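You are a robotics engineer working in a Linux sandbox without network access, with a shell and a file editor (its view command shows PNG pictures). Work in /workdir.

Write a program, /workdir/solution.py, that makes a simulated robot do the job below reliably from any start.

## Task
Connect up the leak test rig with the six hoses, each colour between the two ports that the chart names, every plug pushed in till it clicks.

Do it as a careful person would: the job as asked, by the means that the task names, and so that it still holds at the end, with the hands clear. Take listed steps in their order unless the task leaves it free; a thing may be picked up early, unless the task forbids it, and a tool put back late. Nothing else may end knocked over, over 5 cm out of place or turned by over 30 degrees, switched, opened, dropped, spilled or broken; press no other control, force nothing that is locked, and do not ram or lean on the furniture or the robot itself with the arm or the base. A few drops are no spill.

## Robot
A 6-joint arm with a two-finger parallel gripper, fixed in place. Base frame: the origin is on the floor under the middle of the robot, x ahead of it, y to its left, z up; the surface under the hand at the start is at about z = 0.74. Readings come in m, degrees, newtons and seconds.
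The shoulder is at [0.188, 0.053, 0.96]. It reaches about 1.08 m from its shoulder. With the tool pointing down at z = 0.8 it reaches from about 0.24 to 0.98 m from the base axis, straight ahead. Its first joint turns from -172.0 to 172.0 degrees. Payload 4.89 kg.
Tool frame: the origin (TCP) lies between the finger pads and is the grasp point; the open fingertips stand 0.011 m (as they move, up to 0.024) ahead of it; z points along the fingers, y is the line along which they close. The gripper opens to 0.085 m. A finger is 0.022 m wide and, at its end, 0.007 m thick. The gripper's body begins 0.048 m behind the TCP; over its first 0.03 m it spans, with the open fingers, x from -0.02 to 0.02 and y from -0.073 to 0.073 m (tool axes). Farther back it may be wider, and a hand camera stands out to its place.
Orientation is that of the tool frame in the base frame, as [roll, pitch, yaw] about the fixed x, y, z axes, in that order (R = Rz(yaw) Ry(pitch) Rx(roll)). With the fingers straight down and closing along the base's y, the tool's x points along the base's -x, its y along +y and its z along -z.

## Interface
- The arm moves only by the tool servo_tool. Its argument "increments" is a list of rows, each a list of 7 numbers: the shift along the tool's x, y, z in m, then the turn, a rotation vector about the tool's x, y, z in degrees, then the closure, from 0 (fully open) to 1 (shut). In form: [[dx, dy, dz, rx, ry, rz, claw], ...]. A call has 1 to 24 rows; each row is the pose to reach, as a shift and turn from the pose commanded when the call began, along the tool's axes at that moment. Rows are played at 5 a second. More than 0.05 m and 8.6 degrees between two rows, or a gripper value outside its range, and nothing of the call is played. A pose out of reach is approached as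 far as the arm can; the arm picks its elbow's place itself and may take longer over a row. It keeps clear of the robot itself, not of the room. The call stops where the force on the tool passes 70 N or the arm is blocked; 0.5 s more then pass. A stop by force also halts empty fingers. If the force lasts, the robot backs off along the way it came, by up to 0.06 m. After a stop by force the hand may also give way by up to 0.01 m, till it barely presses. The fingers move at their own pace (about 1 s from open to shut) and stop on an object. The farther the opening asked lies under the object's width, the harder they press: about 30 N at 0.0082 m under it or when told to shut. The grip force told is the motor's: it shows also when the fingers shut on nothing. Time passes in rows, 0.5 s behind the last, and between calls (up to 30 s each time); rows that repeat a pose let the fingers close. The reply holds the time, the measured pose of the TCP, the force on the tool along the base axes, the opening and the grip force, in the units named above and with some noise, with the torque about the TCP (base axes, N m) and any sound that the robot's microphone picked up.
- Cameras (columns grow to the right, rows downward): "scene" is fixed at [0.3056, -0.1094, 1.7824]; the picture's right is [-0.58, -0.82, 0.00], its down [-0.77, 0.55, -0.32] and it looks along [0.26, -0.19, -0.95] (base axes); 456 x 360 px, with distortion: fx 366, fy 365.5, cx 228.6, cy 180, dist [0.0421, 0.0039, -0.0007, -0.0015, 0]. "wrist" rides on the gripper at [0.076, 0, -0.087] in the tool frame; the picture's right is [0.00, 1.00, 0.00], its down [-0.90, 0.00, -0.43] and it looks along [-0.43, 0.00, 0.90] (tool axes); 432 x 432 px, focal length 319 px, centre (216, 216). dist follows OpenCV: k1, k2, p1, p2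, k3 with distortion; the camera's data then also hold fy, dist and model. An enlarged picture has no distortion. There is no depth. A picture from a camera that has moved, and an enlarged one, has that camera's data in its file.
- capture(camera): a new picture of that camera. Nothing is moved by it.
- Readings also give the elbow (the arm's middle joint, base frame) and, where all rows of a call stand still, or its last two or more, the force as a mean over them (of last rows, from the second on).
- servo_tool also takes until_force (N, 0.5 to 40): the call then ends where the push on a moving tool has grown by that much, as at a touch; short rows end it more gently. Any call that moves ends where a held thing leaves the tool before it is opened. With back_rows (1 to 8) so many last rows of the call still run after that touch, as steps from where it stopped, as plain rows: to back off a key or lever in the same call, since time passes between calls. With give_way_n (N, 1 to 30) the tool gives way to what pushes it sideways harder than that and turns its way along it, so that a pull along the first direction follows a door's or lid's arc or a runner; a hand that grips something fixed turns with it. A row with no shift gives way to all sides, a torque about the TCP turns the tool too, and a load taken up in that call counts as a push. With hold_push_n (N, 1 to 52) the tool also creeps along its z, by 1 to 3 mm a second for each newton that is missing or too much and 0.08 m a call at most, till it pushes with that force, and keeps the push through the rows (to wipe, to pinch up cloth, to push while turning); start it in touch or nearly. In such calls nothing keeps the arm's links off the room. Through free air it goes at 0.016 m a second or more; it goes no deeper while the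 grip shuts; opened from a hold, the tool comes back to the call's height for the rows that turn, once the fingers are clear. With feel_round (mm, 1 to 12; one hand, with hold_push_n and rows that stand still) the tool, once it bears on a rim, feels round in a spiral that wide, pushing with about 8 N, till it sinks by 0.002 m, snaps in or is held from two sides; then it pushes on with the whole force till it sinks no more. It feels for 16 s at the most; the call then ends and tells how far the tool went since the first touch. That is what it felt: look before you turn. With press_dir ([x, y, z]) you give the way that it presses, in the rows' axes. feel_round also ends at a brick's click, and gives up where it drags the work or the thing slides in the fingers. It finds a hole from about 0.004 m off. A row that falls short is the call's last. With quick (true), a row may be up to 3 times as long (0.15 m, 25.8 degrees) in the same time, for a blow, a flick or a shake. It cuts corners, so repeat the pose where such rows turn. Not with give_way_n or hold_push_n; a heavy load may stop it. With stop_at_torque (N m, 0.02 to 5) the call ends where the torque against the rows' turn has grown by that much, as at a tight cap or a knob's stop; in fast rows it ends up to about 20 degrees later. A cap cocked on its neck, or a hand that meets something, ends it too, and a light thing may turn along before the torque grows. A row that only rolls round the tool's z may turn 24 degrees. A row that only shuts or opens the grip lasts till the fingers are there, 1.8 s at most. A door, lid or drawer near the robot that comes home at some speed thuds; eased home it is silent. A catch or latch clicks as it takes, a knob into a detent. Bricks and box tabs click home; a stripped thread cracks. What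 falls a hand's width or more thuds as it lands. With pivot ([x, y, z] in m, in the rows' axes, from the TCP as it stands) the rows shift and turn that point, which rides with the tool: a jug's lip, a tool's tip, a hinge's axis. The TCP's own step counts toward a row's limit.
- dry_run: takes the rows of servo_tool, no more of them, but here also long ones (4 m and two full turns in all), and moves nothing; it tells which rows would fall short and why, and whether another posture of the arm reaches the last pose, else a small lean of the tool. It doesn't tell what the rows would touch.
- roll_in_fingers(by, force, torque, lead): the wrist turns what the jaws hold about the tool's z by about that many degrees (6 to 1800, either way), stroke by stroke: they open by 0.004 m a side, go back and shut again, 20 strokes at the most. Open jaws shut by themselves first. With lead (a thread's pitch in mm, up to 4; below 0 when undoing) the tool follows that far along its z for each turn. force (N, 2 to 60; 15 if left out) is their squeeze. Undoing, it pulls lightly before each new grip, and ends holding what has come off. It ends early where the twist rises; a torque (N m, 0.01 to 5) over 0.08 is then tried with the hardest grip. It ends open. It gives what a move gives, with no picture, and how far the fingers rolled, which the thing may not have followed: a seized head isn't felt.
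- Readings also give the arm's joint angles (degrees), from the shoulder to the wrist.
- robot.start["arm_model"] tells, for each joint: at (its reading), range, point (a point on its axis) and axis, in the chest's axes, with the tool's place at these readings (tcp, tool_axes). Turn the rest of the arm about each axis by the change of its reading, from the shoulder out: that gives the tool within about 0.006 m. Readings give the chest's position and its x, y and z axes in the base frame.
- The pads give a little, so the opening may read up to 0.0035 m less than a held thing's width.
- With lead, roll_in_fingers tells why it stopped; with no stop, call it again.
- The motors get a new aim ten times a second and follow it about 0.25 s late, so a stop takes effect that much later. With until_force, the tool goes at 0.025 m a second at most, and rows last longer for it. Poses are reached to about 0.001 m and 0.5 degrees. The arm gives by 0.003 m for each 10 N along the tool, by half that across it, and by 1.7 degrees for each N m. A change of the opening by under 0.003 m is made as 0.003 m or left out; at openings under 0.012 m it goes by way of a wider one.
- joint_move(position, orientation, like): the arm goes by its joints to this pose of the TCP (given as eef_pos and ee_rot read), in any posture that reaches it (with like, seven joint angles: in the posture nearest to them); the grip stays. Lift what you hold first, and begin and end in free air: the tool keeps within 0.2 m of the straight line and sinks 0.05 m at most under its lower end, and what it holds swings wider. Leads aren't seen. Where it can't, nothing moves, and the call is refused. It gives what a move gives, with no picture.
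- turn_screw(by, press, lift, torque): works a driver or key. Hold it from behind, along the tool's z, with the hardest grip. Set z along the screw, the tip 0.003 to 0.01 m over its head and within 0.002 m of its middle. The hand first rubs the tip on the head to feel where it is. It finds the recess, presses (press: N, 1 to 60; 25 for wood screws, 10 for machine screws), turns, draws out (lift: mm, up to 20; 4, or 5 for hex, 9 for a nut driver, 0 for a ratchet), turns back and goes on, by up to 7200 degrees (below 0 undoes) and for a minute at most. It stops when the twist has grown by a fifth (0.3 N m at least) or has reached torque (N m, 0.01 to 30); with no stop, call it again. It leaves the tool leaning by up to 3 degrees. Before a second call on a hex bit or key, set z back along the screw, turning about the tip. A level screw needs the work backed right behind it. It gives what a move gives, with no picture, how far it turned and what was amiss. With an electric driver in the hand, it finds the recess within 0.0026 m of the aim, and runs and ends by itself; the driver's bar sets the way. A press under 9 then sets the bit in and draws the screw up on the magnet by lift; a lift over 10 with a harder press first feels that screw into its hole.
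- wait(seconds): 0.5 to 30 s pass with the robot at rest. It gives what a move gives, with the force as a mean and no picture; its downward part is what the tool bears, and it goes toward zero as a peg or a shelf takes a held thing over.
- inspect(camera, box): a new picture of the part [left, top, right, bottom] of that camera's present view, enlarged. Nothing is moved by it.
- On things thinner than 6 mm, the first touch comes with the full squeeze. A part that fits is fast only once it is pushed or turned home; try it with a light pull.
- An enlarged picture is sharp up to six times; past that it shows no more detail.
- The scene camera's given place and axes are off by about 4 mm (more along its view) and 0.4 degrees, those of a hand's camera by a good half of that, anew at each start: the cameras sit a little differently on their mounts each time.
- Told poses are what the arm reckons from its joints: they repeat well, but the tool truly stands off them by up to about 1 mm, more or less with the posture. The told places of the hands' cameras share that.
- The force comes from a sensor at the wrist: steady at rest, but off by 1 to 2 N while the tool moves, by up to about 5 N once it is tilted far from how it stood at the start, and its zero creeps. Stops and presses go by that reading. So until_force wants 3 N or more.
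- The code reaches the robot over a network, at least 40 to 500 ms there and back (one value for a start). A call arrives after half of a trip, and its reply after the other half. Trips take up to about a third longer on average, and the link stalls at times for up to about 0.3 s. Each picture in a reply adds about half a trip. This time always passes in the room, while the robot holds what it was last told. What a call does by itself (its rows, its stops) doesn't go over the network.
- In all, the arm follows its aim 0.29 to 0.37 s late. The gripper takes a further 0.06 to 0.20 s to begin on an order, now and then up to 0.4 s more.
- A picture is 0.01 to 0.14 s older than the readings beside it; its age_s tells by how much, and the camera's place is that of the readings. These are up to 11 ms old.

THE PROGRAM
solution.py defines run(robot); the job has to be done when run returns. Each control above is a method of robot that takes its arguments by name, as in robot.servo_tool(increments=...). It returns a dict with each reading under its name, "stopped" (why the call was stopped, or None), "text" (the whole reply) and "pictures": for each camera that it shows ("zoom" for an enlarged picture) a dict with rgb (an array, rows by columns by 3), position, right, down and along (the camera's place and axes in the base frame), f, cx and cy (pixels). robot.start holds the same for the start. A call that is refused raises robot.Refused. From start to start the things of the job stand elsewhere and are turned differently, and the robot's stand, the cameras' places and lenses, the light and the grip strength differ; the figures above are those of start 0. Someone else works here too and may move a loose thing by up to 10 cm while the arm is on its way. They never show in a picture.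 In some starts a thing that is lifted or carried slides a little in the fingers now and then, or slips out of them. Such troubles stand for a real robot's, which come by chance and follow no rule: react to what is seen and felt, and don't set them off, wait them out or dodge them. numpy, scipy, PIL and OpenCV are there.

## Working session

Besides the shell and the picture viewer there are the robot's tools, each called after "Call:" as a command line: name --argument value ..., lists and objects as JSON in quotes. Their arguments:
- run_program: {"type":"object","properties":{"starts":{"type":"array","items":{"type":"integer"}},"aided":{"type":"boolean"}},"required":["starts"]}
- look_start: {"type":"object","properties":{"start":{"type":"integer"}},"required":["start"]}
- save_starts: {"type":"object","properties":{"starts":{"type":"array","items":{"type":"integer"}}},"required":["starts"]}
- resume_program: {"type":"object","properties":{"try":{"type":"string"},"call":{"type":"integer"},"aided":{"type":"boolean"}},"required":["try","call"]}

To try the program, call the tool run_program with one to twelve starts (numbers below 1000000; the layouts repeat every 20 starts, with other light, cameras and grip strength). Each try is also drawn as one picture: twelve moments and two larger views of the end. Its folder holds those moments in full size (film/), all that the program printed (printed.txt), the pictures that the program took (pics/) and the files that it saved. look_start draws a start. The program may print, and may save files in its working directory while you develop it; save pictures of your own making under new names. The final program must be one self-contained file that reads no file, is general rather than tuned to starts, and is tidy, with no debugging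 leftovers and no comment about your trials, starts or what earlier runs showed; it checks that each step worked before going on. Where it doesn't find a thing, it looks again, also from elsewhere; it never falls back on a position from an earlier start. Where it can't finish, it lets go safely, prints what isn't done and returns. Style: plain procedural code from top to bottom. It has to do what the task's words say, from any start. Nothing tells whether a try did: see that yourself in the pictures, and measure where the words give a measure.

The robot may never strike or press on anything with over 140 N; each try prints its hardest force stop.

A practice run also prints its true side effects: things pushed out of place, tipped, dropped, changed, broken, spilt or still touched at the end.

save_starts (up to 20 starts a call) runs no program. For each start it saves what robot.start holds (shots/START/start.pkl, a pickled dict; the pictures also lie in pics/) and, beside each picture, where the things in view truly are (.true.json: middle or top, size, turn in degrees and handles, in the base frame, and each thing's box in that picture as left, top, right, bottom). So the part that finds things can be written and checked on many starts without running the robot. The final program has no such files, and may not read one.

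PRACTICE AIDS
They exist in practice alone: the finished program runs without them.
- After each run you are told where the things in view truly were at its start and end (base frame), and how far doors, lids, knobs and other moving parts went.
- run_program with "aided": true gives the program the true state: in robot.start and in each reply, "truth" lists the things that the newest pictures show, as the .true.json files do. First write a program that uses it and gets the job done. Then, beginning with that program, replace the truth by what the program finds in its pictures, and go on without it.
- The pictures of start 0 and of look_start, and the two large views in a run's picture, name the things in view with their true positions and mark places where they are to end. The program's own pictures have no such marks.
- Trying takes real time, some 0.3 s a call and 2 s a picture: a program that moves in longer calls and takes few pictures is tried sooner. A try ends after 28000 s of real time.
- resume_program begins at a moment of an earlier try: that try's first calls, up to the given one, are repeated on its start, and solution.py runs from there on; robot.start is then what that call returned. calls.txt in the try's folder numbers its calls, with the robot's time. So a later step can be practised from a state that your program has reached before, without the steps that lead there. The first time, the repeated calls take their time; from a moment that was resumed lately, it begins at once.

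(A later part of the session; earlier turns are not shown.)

View /workdir/pics/a.png

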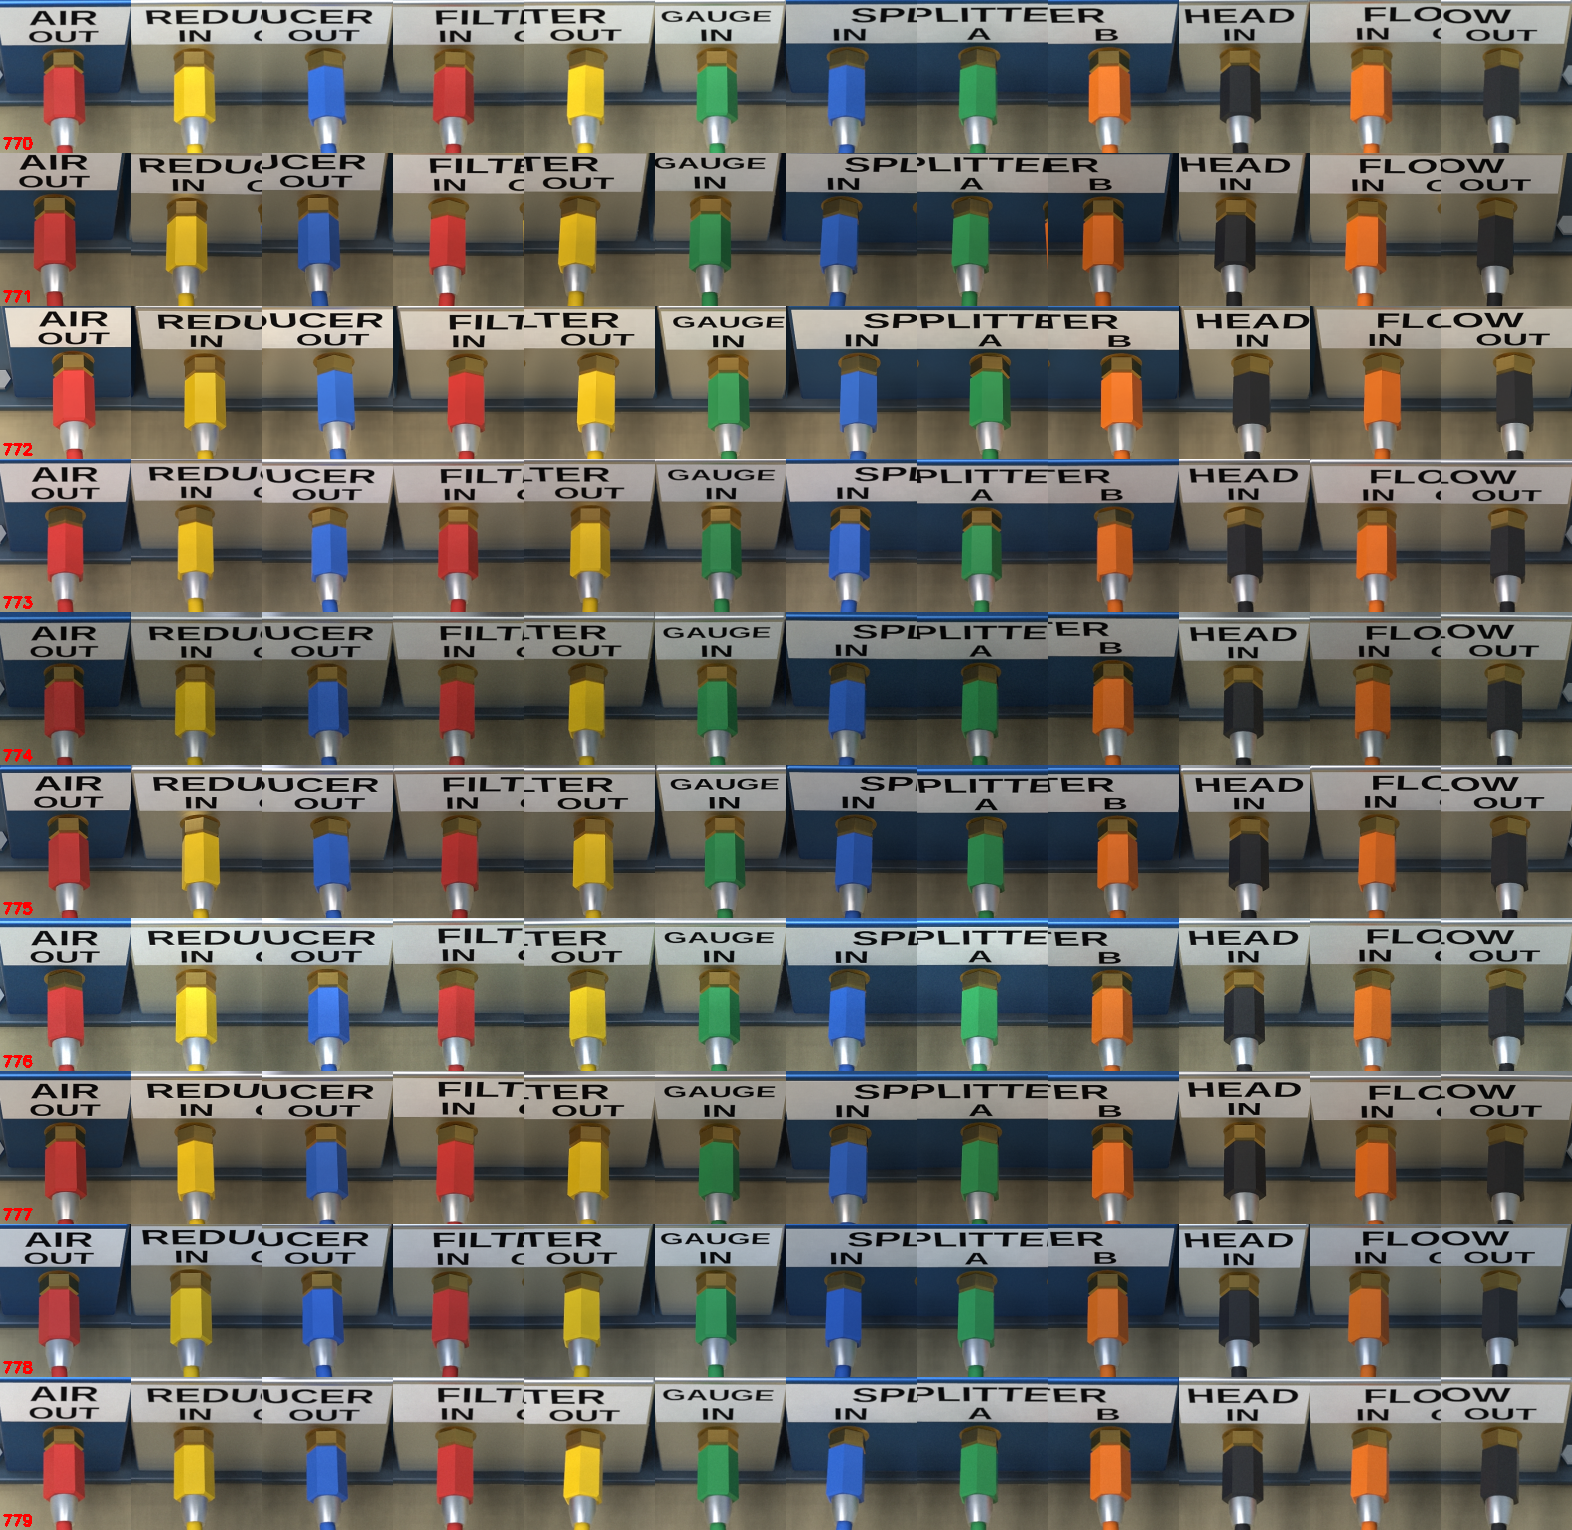

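View /workdir/runs/057_start779/film.png

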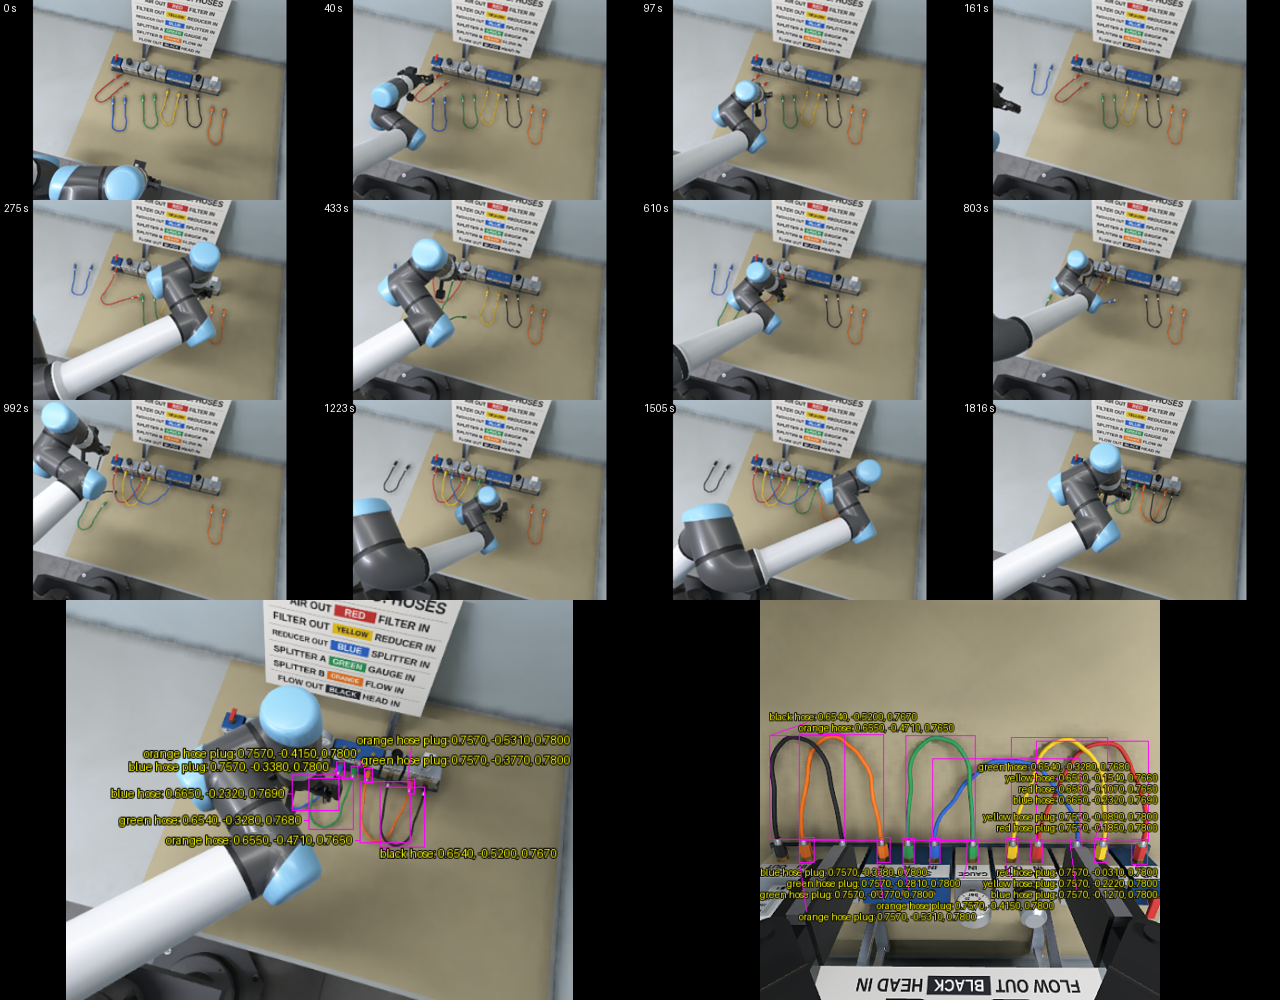

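```bash
cd /workdir; cmp solution.py runs/057_start779/solution.py && cmp solution.py runs/056_start760/solution.py && echo "same file as tried"; grep -n -i -E "open\(|imwrite|imread|pickle|truth|dbg|debug|trial|np\.(save|load)|^import|^from|^class " solution.py; sed -n 1,460p solution.py
```

```text
same file as tried
9:import cv2
10:import numpy as np
11:from scipy.optimize import least_squares, linear_sum_assignment
12:from scipy.spatial.transform import Rotation
555:    def merit(trial):
556:        return np.mean([plug_support(*view, trial) / area for view, area in zip(views, areas)]) - penalty(trial)
564:                    trial = dict(plug, **{name: plug[name] + sign * change})
565:                    score = merit(trial)
567:                        best, plug = score, trial
"""Connects the leak test rig's hoses to the ports that its chart names.

The wrist camera finds the ports and reads the chart. Then, plug by plug, the robot surveys the table, moves aside what
is in the way, takes the plug, lines it up by sight and touch, and pushes it in till it clicks.

S is the dict of all that is known so far. Places on the table are often given in the rig's own terms: "along" it to
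the right from its first port, and "out" from its front panel.
"""
import cv2
import numpy as np
from scipy.optimize import least_squares, linear_sum_assignment
from scipy.spatial.transform import Rotation

UP = np.array([0.0, 0.0, 1.0])
TABLE_Z = 0.74
PORT_COUNT = 12
PORT_HEIGHT = 0.04
RING_RADIUS = 0.008
FULL_OPENING = 0.085
FINGERTIP = 0.0243
PAD_HALF = 0.011
SIDE_ROOM = 0.29
ARM_ROOT = np.array([0.06, 0.0, 0.96])
LONGEST_SPAN = 0.809
MOST_SPIN = 172
CLEAR_Z = TABLE_Z + 0.2


# ---------------------------------------------------------------- geometry, moves and pictures

def unit(v):
    return np.asarray(v, float) / np.linalg.norm(v)


def heading(yaw):
    return np.array([np.cos(np.radians(yaw)), np.sin(np.radians(yaw)), 0.0])


def yaw_of(v):
    return float(np.degrees(np.arctan2(v[1], v[0])))


def tool_axes(yaw, lean=0.0):
    """Fingers down and leaning toward the heading yaw, with the camera behind them."""
    return Rotation.from_euler("ZY", [yaw, -lean], degrees=True).as_matrix() @ np.diag([-1.0, 1.0, -1.0])


def pose(S):
    reply = S["reply"]
    return np.array(reply["eef_pos"]), Rotation.from_euler("xyz", reply["ee_rot"], degrees=True).as_matrix()


def row_to(S, start, target):
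    (p, R), (q, Q) = start, target
    turn = Rotation.from_matrix(R.T @ Q).as_rotvec(degrees=True)
    return [float(x) for x in (*(R.T @ (q - p)), *turn, 1 - S["opening"] / FULL_OPENING)]


def overhang(S, target):
    """How far the hand or the forearm, which stands out to the hand's right, would leave the room beside the rig."""
    p, R = target
    wrist = p - R[:, 2] * 0.24
    forearm = wrist - heading(yaw_of(wrist)) * 0.1 + heading(yaw_of(wrist) - 90) * 0.13
    along = rig_place(S, [p, p + R @ S["camera"]["at"], wrist, forearm])[0]
    return max(0.0, along.max() - S["length"] - SIDE_ROOM)


def arm_shape(target):
    """How far the upper arm and forearm span at this tool pose, and the hand's heading against the arm's own."""
    p, R = target
    wrist = p - R[:, 2] * 0.242 - ARM_ROOT
    left = heading(yaw_of(wrist) + 90 - np.degrees(np.arcsin(0.134 / max(0.134, np.linalg.norm(wrist[:2])))))
    link = unit(np.cross(R[:, 2], left))
    return np.linalg.norm(wrist - left * 0.134 - link * 0.1), yaw_of(-link @ R)


def overstretch(target, spare=0.0):
    """By how much the arm would have to span more than it does with the elbow a little bent."""
    return max(0.0, arm_shape(target)[0] + spare - LONGEST_SPAN)


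def spin(target):
    return arm_shape(target)[1]


def with_spin(target, angle):
    """The pose turned by the last joint alone, to that heading against the arm's."""
    return target[0], target[1] @ Rotation.from_euler("z", spin(target) - angle, degrees=True).as_matrix()


def route(start, target):
    """The target, and before it a raised halfway pose if the short turn might run into the last joint's stop."""
    if abs(spin(target) + yaw_of(target[0]) - spin(start) - yaw_of(start[0])) < 150:
        return [target]
    middle = (start[0] + target[0]) / 2
    halfway = np.r_[middle[:2], max(middle[2], CLEAR_Z)], start[1]
    return [with_spin(halfway, (spin(start) + spin(target)) / 2), target]


def within_bounds(S, target):
    """The pose, drawn in till the arm stays in its room and short of full stretch, where it would jerk."""
    p, R = target
    if "ports" in S:
        p = p + heading(S["yaw"] + 90) * overhang(S, target)
    for _ in range(3):
        p = p - heading(yaw_of(p)) * overstretch((p, R))
    return p, R


def move(S, *targets, step=0.04, rest=1, **options):
    """Go through the targets, each a (position, axes) pair, in straight lines. False if the arm was stopped."""
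    path = [pose(S)]
    for target in [way for leg in zip([pose(S), *targets], targets) for way in route(*leg)]:
        (p, R), (q, Q) = path[-1], within_bounds(S, target)
        turn = Rotation.from_matrix(R.T @ Q).as_rotvec()
        n = max(1, int(np.ceil(max(np.linalg.norm(q - p) / step, np.degrees(np.linalg.norm(turn)) / 8))))
        path += [(p + (q - p) * k / n, R @ Rotation.from_rotvec(turn * k / n).as_matrix()) for k in range(1, n + 1)]
    path += [path[-1]] * rest
    for first in range(1, len(path), 20):
        rows = [row_to(S, path[first - 1], target) for target in path[first:first + 20]]
        S["reply"] = S["robot"].servo_tool(increments=rows, **options)
        S["heard"] += str(S["reply"].get("heard", ""))
        S["popped"] |= "pop" in str(S["reply"].get("heard", ""))
        stop = S["reply"]["stopped"] or ""
        if "left the tool" in stop:
            print("A hose slipped out of the fingers.")
        elif "blocked" in stop or "passed its limit" in stop:
            print(f"The arm met something at {S['reply']['eef_pos']}, {S['reply']['time_s']} s in.")
        if stop or np.linalg.norm(pose(S)[0] - path[first + len(rows) - 1][0]) > 0.03:
            return False
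    return True


def shift(S, offset, **options):
    p, R = pose(S)
    return move(S, (p + offset, R), **options)


def set_fingers(S, opening):
    S["opening"] = opening
    shift(S, np.zeros(3))


def reaches(S, target):
    rows = [row_to(S, pose(S), with_spin(target, spin(pose(S))))]
    return (abs(spin(target)) < MOST_SPIN + 1 and not overstretch(target, 0.003)
            and not S["robot"].dry_run(increments=rows).get("would fall short"))


def told_camera(pic):
    u, _, vt = np.linalg.svd(np.column_stack([pic["right"], pic["down"], pic["along"]]))
    return np.array(pic["position"], float), u @ vt


def calibrated(pic, mount):
    position, axes = told_camera(pic)
    return dict(pic, at=position + axes @ mount[:3], axes=axes @ Rotation.from_rotvec(mount[3:]).as_matrix())


def project(pic, points):
    local = (np.asarray(points) - pic["at"]) @ pic["axes"]
    return local[..., :2] / np.maximum(local[..., 2:], 1e-3) * pic["f"] + [pic["cx"] - 0.5, pic["cy"] - 0.5]


def on_plane(pic, pixels, point, normal=UP):
    xy = (np.asarray(pixels, float) - [pic["cx"] - 0.5, pic["cy"] - 0.5]) / pic["f"]
    rays = np.concatenate([xy, np.ones_like(xy[..., :1])], -1) @ pic["axes"].T
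    return pic["at"] + rays * (((point - pic["at"]) @ normal) / (rays @ normal))[..., None]


def look(S, target=None, width=None):
    """A wrist picture, or the part of it that shows so wide a field around the target, enlarged."""
    if target is None:
        return calibrated(S["robot"].capture(camera="wrist")["pictures"]["wrist"], S["mount"])
    p, R = pose(S)
    camera = dict(S["camera"], at=p + R @ S["camera"]["at"], axes=R @ S["camera"]["axes"])
    size = camera["rgb"].shape[0]
    half = min(size // 2, int(camera["f"] * width / 2 / np.linalg.norm(target - camera["at"])))
    u, v = (int(x) for x in project(camera, target).clip(half, size - half))
    reply = S["robot"].inspect(camera="wrist", box=[u - half, v - half, u + half, v + half])
    return calibrated(reply["pictures"]["zoom"], S["mount"])


def aim(S, target, yaw, slant, distance, lean, roll=0.0):
    """The tool pose that puts the camera at this distance from the target, slant degrees off the vertical."""
    sight = heading(yaw) * np.sin(np.radians(slant)) - UP * np.cos(np.radians(slant))
    R = Rotation.from_rotvec(sight * roll, degrees=True).as_matrix() @ tool_axes(yaw, lean)
    return target - sight * distance - R @ S["camera"]["at"], R


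def rig_point(S, along, out, z):
    """The point that far right of the first port and that far in front of the panel."""
    along, out = np.asarray(along, float)[..., None], np.asarray(out, float)[..., None]
    return S["ports"][0] * [1, 1, 0] + along * heading(S["yaw"] - 90) - out * heading(S["yaw"]) + UP * z


def rig_place(S, points):
    offset = np.asarray(points) - S["ports"][0]
    return offset @ heading(S["yaw"] - 90), -offset @ heading(S["yaw"])


# ---------------------------------------------------------------- the rig and its ports

def find_rings(pic):
    """Pixel centres and widths of the brass rings with a hole in them."""
    hsv = cv2.cvtColor(pic["rgb"].astype(np.float32) / 255, cv2.COLOR_RGB2HSV)
    found = []
    for level in (0.42, 0.5, 0.35, 0.58, 0.28, 0.66, 0.21):
        mask = (hsv[..., 0] > 22) & (hsv[..., 0] < 56) & (hsv[..., 1] > level) & (hsv[..., 2] > 0.08)
        outlines, tree = cv2.findContours(mask.astype(np.uint8), cv2.RETR_CCOMP, cv2.CHAIN_APPROX_NONE)
        for k, outline in enumerate(outlines):
            if tree[0, k, 3] >= 0 or tree[0, k, 2] < 0 or len(outline) < 24:
                continue
            centre, (minor, major), _ = cv2.fitEllipse(outline)
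            hole = max((o for o, t in zip(outlines, tree[0]) if t[3] == k), key=cv2.contourArea)
            area = np.pi / 4 * minor * major
            if (minor > 0.4 * major and 0.9 < cv2.contourArea(outline) / area < 1.1
                    and 0.12 < cv2.contourArea(hole) / area < 0.6
                    and np.linalg.norm(hole[:, 0].mean(0) - centre) < 0.12 * major
                    and all(np.linalg.norm(np.subtract(centre, c)) > 0.5 * major for c, _ in found)):
                found.append((np.array(centre), major + 1))
    return found


def ring_places(pic):
    """(place, pixel) of each ring that has the size of a port at a port's height."""
    places = []
    for centre, width in find_rings(pic):
        point = on_plane(pic, centre, UP * (TABLE_Z + PORT_HEIGHT))
        depth = (point - pic["at"]) @ pic["axes"][:, 2]
        if depth > 0 and 0.75 < width * depth / pic["f"] / (2 * RING_RADIUS) < 1.3:
            places.append((point, centre))
    return places


def fit_row(points):
    """The largest set of points on one line, from left to right, and the heading that faces it."""
    points, best = np.array(points), []
    for i, a in enumerate(points):
        for b in points[:i]:
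            if np.linalg.norm(a - b) > 0.03:
                near = points[np.abs((points - a) @ np.cross(UP, unit(a - b))) < 0.007]
                best = near if len(near) > len(best) else best
    if len(best) < 3:
        return [], None
    normal = np.cross(UP, np.linalg.svd(best - best.mean(0))[2][0])
    yaw = yaw_of(normal * np.sign(normal @ best[0]))
    return best[np.argsort(best @ heading(yaw - 90))], yaw


def hose_bearing(S):
    """The heading from the base to the thin coloured things that the scene camera shows on the table."""
    pic = calibrated(S["robot"].capture(camera="scene")["pictures"]["scene"], np.zeros(6))
    logs = np.log(cv2.GaussianBlur(pic["rgb"].astype(np.float32), (0, 0), 0.8) + 10)
    tints = logs - logs.mean(2, keepdims=True)
    stripes = np.linalg.norm(tints - cv2.GaussianBlur(tints, (0, 0), 5), axis=2)
    points = on_plane(pic, np.argwhere(stripes > np.percentile(stripes, 98))[:, ::-1], UP * TABLE_Z)
    points = points[np.abs(np.linalg.norm(points[:, :2], axis=1) - 0.7) < 0.25]
    return yaw_of(np.median(points, 0) if len(points) else pose(S)[0])


def find_row(S):
    """Sweep the table behind the hoses for the row of ports, then follow it to both ends."""
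    for azimuth in hose_bearing(S) + np.array([0, 12, -12, 24, -24, 36, -36]):
        move(S, (heading(azimuth) * 0.5 + UP * (TABLE_Z + 0.26), tool_axes(azimuth, 25)))
        row, yaw = fit_row([q for q, _ in ring_places(look(S, heading(azimuth) * 0.8 + UP * TABLE_Z, 0.36))])
        for k in range(9 if len(row) else 0):
            left = heading(yaw + 90)
            target = (row[0] + left * 0.05, row[-1] - left * 0.05, row.mean(0))[k % 3]
            move(S, aim(S, target, yaw, 50, 0.3, 30))
            for pic in (look(S, target + left * 0.08, 0.2), look(S, target - left * 0.08, 0.2), look(S)):
                new = [q for q, _ in ring_places(pic) if np.linalg.norm(row - q, axis=1).min() > 0.02]
                row, yaw = fit_row([*row, *new])
            if len(row) == PORT_COUNT:
                return row, yaw
    return None, None


def adjust(S, row, yaw, pictures):
    """Fit the camera's mount and the row of ports together to all sightings of the rings."""
    middle = row.mean(0)
    spacing = (row - middle) @ heading(yaw - 90)
    sightings = [(pic, np.linalg.norm(row - q, axis=1).argmin(), pixel) for pic in pictures
                 for q, pixel in ring_places(pic) if np.linalg.norm(row - q, axis=1).min() < 0.016]

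    def ports(x):
        return middle + heading(yaw) * x[6] + UP * x[7] + np.outer(spacing + x[9:], heading(yaw - 90 + 100 * x[8]))

    def misses(x):
        errors = [(project(calibrated(pic, x[:6]), ports(x)[k]) - pixel) * 1000 / pic["f"]
                  for pic, k, pixel in sightings]
        return np.r_[np.ravel(errors), x[:3] / 0.003, x[3:6] / 0.005, x[9:] / 0.02]

    fit = least_squares(misses, np.zeros(9 + len(row)), loss="soft_l1", x_scale=0.001)
    S.update(mount=fit.x[:6], ports=ports(fit.x), yaw=yaw + 100 * fit.x[8])
    S["length"] = rig_place(S, S["ports"][-1])[0]
    return len(sightings) > 2 * PORT_COUNT and np.median(np.abs(fit.fun)) < 1.5


def measure_rig(S):
    row, yaw = find_row(S)
    if row is None:
        return False
    pictures = []
    for share in (0.22, 0.78):
        target = row[0] + (row[-1] - row[0]) * share
        for turn, slant, lean, roll in ((-30, 55, 35, 0), (0, 52, 15, -25), (0, 58, 40, 25), (30, 55, 25, 0)):
            move(S, aim(S, target, yaw + turn, slant, 0.27, lean, roll))
            pictures += [look(S, target + heading(yaw + 90) * side, 0.18) for side in (0.07, -0.07)]
    return adjust(S, row, yaw, pictures)


# ---------------------------------------------------------------- reading the chart

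CHART_LEAN = np.radians(17)


def flatten(pic, middle, right, down, width, height, step):
    """A rectangle about the middle, as seen square on."""
    x, y = np.meshgrid(np.arange(-width / 2, width / 2, step), np.arange(-height / 2, height / 2, step))
    pixels = project(pic, middle + x[..., None] * right + y[..., None] * down).astype(np.float32)
    return cv2.remap(pic["rgb"], pixels, None, cv2.INTER_LINEAR).astype(np.float32)


def letters(patch):
    """The letter-sized dark marks within the largest stretch of white paper."""
    grey = cv2.GaussianBlur(patch.mean(2), (0, 0), 0.7)
    ink, paper = np.percentile(grey, (2, 75))
    white = (grey >= ink + 0.8 * (paper - ink)).astype(np.uint8)
    sheet = max(cv2.findContours(white, cv2.RETR_EXTERNAL, cv2.CHAIN_APPROX_SIMPLE)[0], key=cv2.contourArea)
    inside = cv2.erode(cv2.fillConvexPoly(np.zeros_like(white), cv2.convexHull(sheet), 1), disc(1))
    dark = inside * (grey < 0.45 * ink + 0.55 * paper)
    _, marks, stats, _ = cv2.connectedComponentsWithStats(dark)
    top, height = stats[:, cv2.CC_STAT_TOP] / len(dark), stats[:, cv2.CC_STAT_HEIGHT] / len(dark)
    return dark * ((height > 0.14) & (height < 0.8) & (top > 0.03) & (top + height < 0.97))[marks]


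def word(marks, height=24):
    """The marks cut to their bounds and scaled to one height."""
    x, y, w, h = cv2.boundingRect(np.ascontiguousarray(marks))
    if not w:
        return np.zeros((height, height), np.float32)
    return cv2.resize(marks[y:y + h, x:x + w].astype(np.float32), (max(1, w * height // h), height))


def difference(one, other):
    """How unlike two lines of text are when their columns are paired off, from left to right, in the best way."""
    one, other = (cv2.GaussianBlur(np.pad(line, ((0, 0), (3, 3))), (0, 0), 1.5).T for line in (one, other))
    gaps = ((one[:, None] - other[None]) ** 2).mean(2)
    total = np.r_[0.0, np.full(len(other) - 1, np.inf)]
    for row in gaps[1:]:
        skipping = np.r_[np.inf, np.inf, total[:-2] + row[1:-1]]
        total = row + np.minimum(np.minimum(total, skipping) + 0.02, np.r_[np.inf, total[:-1]])
    return min(total[-1], len(one)) / len(one)


def port_names(S, turn):
    """Each port's name as a line of text: its module's name, then the word above the port."""
    names, step = [], 0.0004
    places = rig_place(S, S["ports"])[0]
    for module in np.split(places, np.flatnonzero(np.diff(places) > 0.048) + 1):
        middle, width = rig_point(S, module.mean(), 0.0, S["ports"][0, 2] + 0.026), np.ptp(module) + 0.048
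        move(S, aim(S, middle, S["yaw"] + turn, 58, 0.27, 42))
        pic = look(S, middle, width + 0.025)
        marks = letters(flatten(pic, middle, heading(S["yaw"] - 90), -UP, width, 0.032, step))
        third = len(marks) // 3
        split = third + marks[third:2 * third].sum(1).argmin()
        for place in module - module.mean() + width / 2:
            own = marks[split:, int((place - 0.019) / step):int((place + 0.019) / step)]
            names.append(np.hstack([word(marks[:split]), np.zeros((24, 11), np.float32), word(own)]))
    return names


def paper_colour(patch):
    return np.percentile(patch.reshape(-1, 3), 75, axis=0).clip(1)


def colour_patches(page):
    """The box of each colour's patch on the page, told apart by the order of their hues. None if one isn't seen."""
    inked = (page / paper_colour(page)).min(2) < 0.55
    outlines = cv2.findContours(inked.astype(np.uint8), cv2.RETR_LIST, cv2.CHAIN_APPROX_SIMPLE)[0]
    patches = []
    for outline in sorted(outlines, key=cv2.contourArea, reverse=True):
        x, y, w, h = cv2.boundingRect(outline)
        if h > 15 and 2.5 < w / h < 6 and cv2.contourArea(outline) > 0.8 * w * h and w < x < len(page[0]) - 2 * w:
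            ink = np.median(page[y:y + h, x:x + w][inked[y:y + h, x:x + w]], 0) / paper_colour(page[y:y + h, x - w:x])
            hue, _, value = cv2.cvtColor(ink[None, None].astype(np.float32), cv2.COLOR_RGB2HSV)[0, 0]
            patches.append((value < 0.4, (hue + 60) % 360, (x, y, w, h)))
    patches = sorted(patches[:len(COLOURS)])
    widths = [box[2] for _, _, box in patches]
    if [dark for dark, _, _ in patches] != [colour == "black" for colour in COLOURS] or min(widths) < 0.7 * max(widths):
        return None
    return {colour: box for colour, (_, _, box) in zip(COLOURS, patches)}


def chart_entries(S, middle):
    """The lines of text left and right of each colour's patch, in the order of COLOURS. Also notes the white."""
    pic = look(S, middle, 0.56)
    right, down = heading(S["yaw"] - 90), -heading(S["yaw"]) * np.sin(CHART_LEAN) - UP * np.cos(CHART_LEAN)
    patches = colour_patches(flatten(pic, middle, right, down, 0.6, 0.45, 0.001))
    if patches is None:
        return None
    strips = []
    for colour in COLOURS:
        x, y, w, h = np.array(patches[colour]) * 0.001
        for side in (-1, 1):
            centre = middle + right * (x + w / 2 + side * (1.4 * w + 0.002) - 0.3) + down * (y + h / 2 - 0.225)
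            pic = look(S, centre, 2.2 * w)
            strips.append(flatten(pic, centre, right, down, 1.8 * w, 1.3 * h, 0.0005))
    S["white"] = np.median(sorted(map(paper_colour, strips), key=np.sum)[:3], 0)
    return [word(letters(strip)) for strip in strips]


def read_chart(S):
    """The two ports of each colour, found by matching the chart's lettering with that on the rig. None if unclear."""
    for aside, distance, turn in ((0.0, 0.52, 0), (0.0, 0.6, 12), (-0.1, 0.56, -12), (0.1, 0.56, 0)):
        middle = rig_point(S, S["length"] / 2 + aside, -0.2, TABLE_Z + 0.25)
        move(S, aim(S, middle, S["yaw"], 72, distance, 57))
        entries = chart_entries(S, middle)
        if entries is None:
            continue
        names = port_names(S, turn)
        differences = np.array([[difference(entry, name) for name in names] for entry in entries])
        rows, ports = linear_sum_assignment(differences)
        if np.sum((differences[rows, ports] > 0.04) | (differences.argmin(1) != ports)) <= 1:
            return {colour: tuple(sorted(pair)) for colour, pair in zip(COLOURS, ports.reshape(-1, 2).tolist())}
    return None


# ---------------------------------------------------------------- seeing plugs

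COLOURS = ["red", "orange", "yellow", "green", "blue", "black"]
HUES = {"red": (-25, 12), "orange": (12, 33), "yellow": (44, 66), "green": (95, 175), "blue": (205, 240),
        "brass": (33, 44)}
KINDS = COLOURS + ["brass", "steel", "table", "unseen"]
BLUE, BLACK, BRASS, STEEL, TABLE, UNSEEN = range(4, 10)

# The plug from its hose to its tip, about the middle of its body: (from, to, radius there, radius here).
HOSE = (-0.031, -0.0205, 0.003, 0.003)
FERRULE = (-0.0205, -0.0105, 0.0040, 0.0056)
BODY = (-0.0105, 0.0105, 0.008, 0.008)
NUT = (0.0105, 0.0165, 0.0078, 0.0078)
NIPPLE = (0.0165, 0.0305, 0.003, 0.003)
PARTS = [HOSE, FERRULE, BODY, NUT, NIPPLE]
SHOULDER, TIP = NIPPLE[:2]
LYING_Z = TABLE_Z + 0.007


def hue_kinds(rgb):
    """For white-balanced pixels: the kind that their hue tells, or TABLE where they are pale."""
    hue, strength, _ = np.moveaxis(cv2.cvtColor(rgb.astype(np.float32), cv2.COLOR_RGB2HSV), -1, 0)
    hue = np.where(hue > 300, hue - 360, hue)
    kinds = np.full(hue.shape, TABLE, np.uint8)
    for name, (low, high) in HUES.items():
        kinds[(hue >= low) & (hue < high) & (strength > (0.43 if 20 < high < 70 else 0.3))] = KINDS.index(name)
    return kinds


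def disc(radius):
    return cv2.getStructuringElement(cv2.MORPH_ELLIPSE, (2 * int(round(radius)) + 1,) * 2)
```

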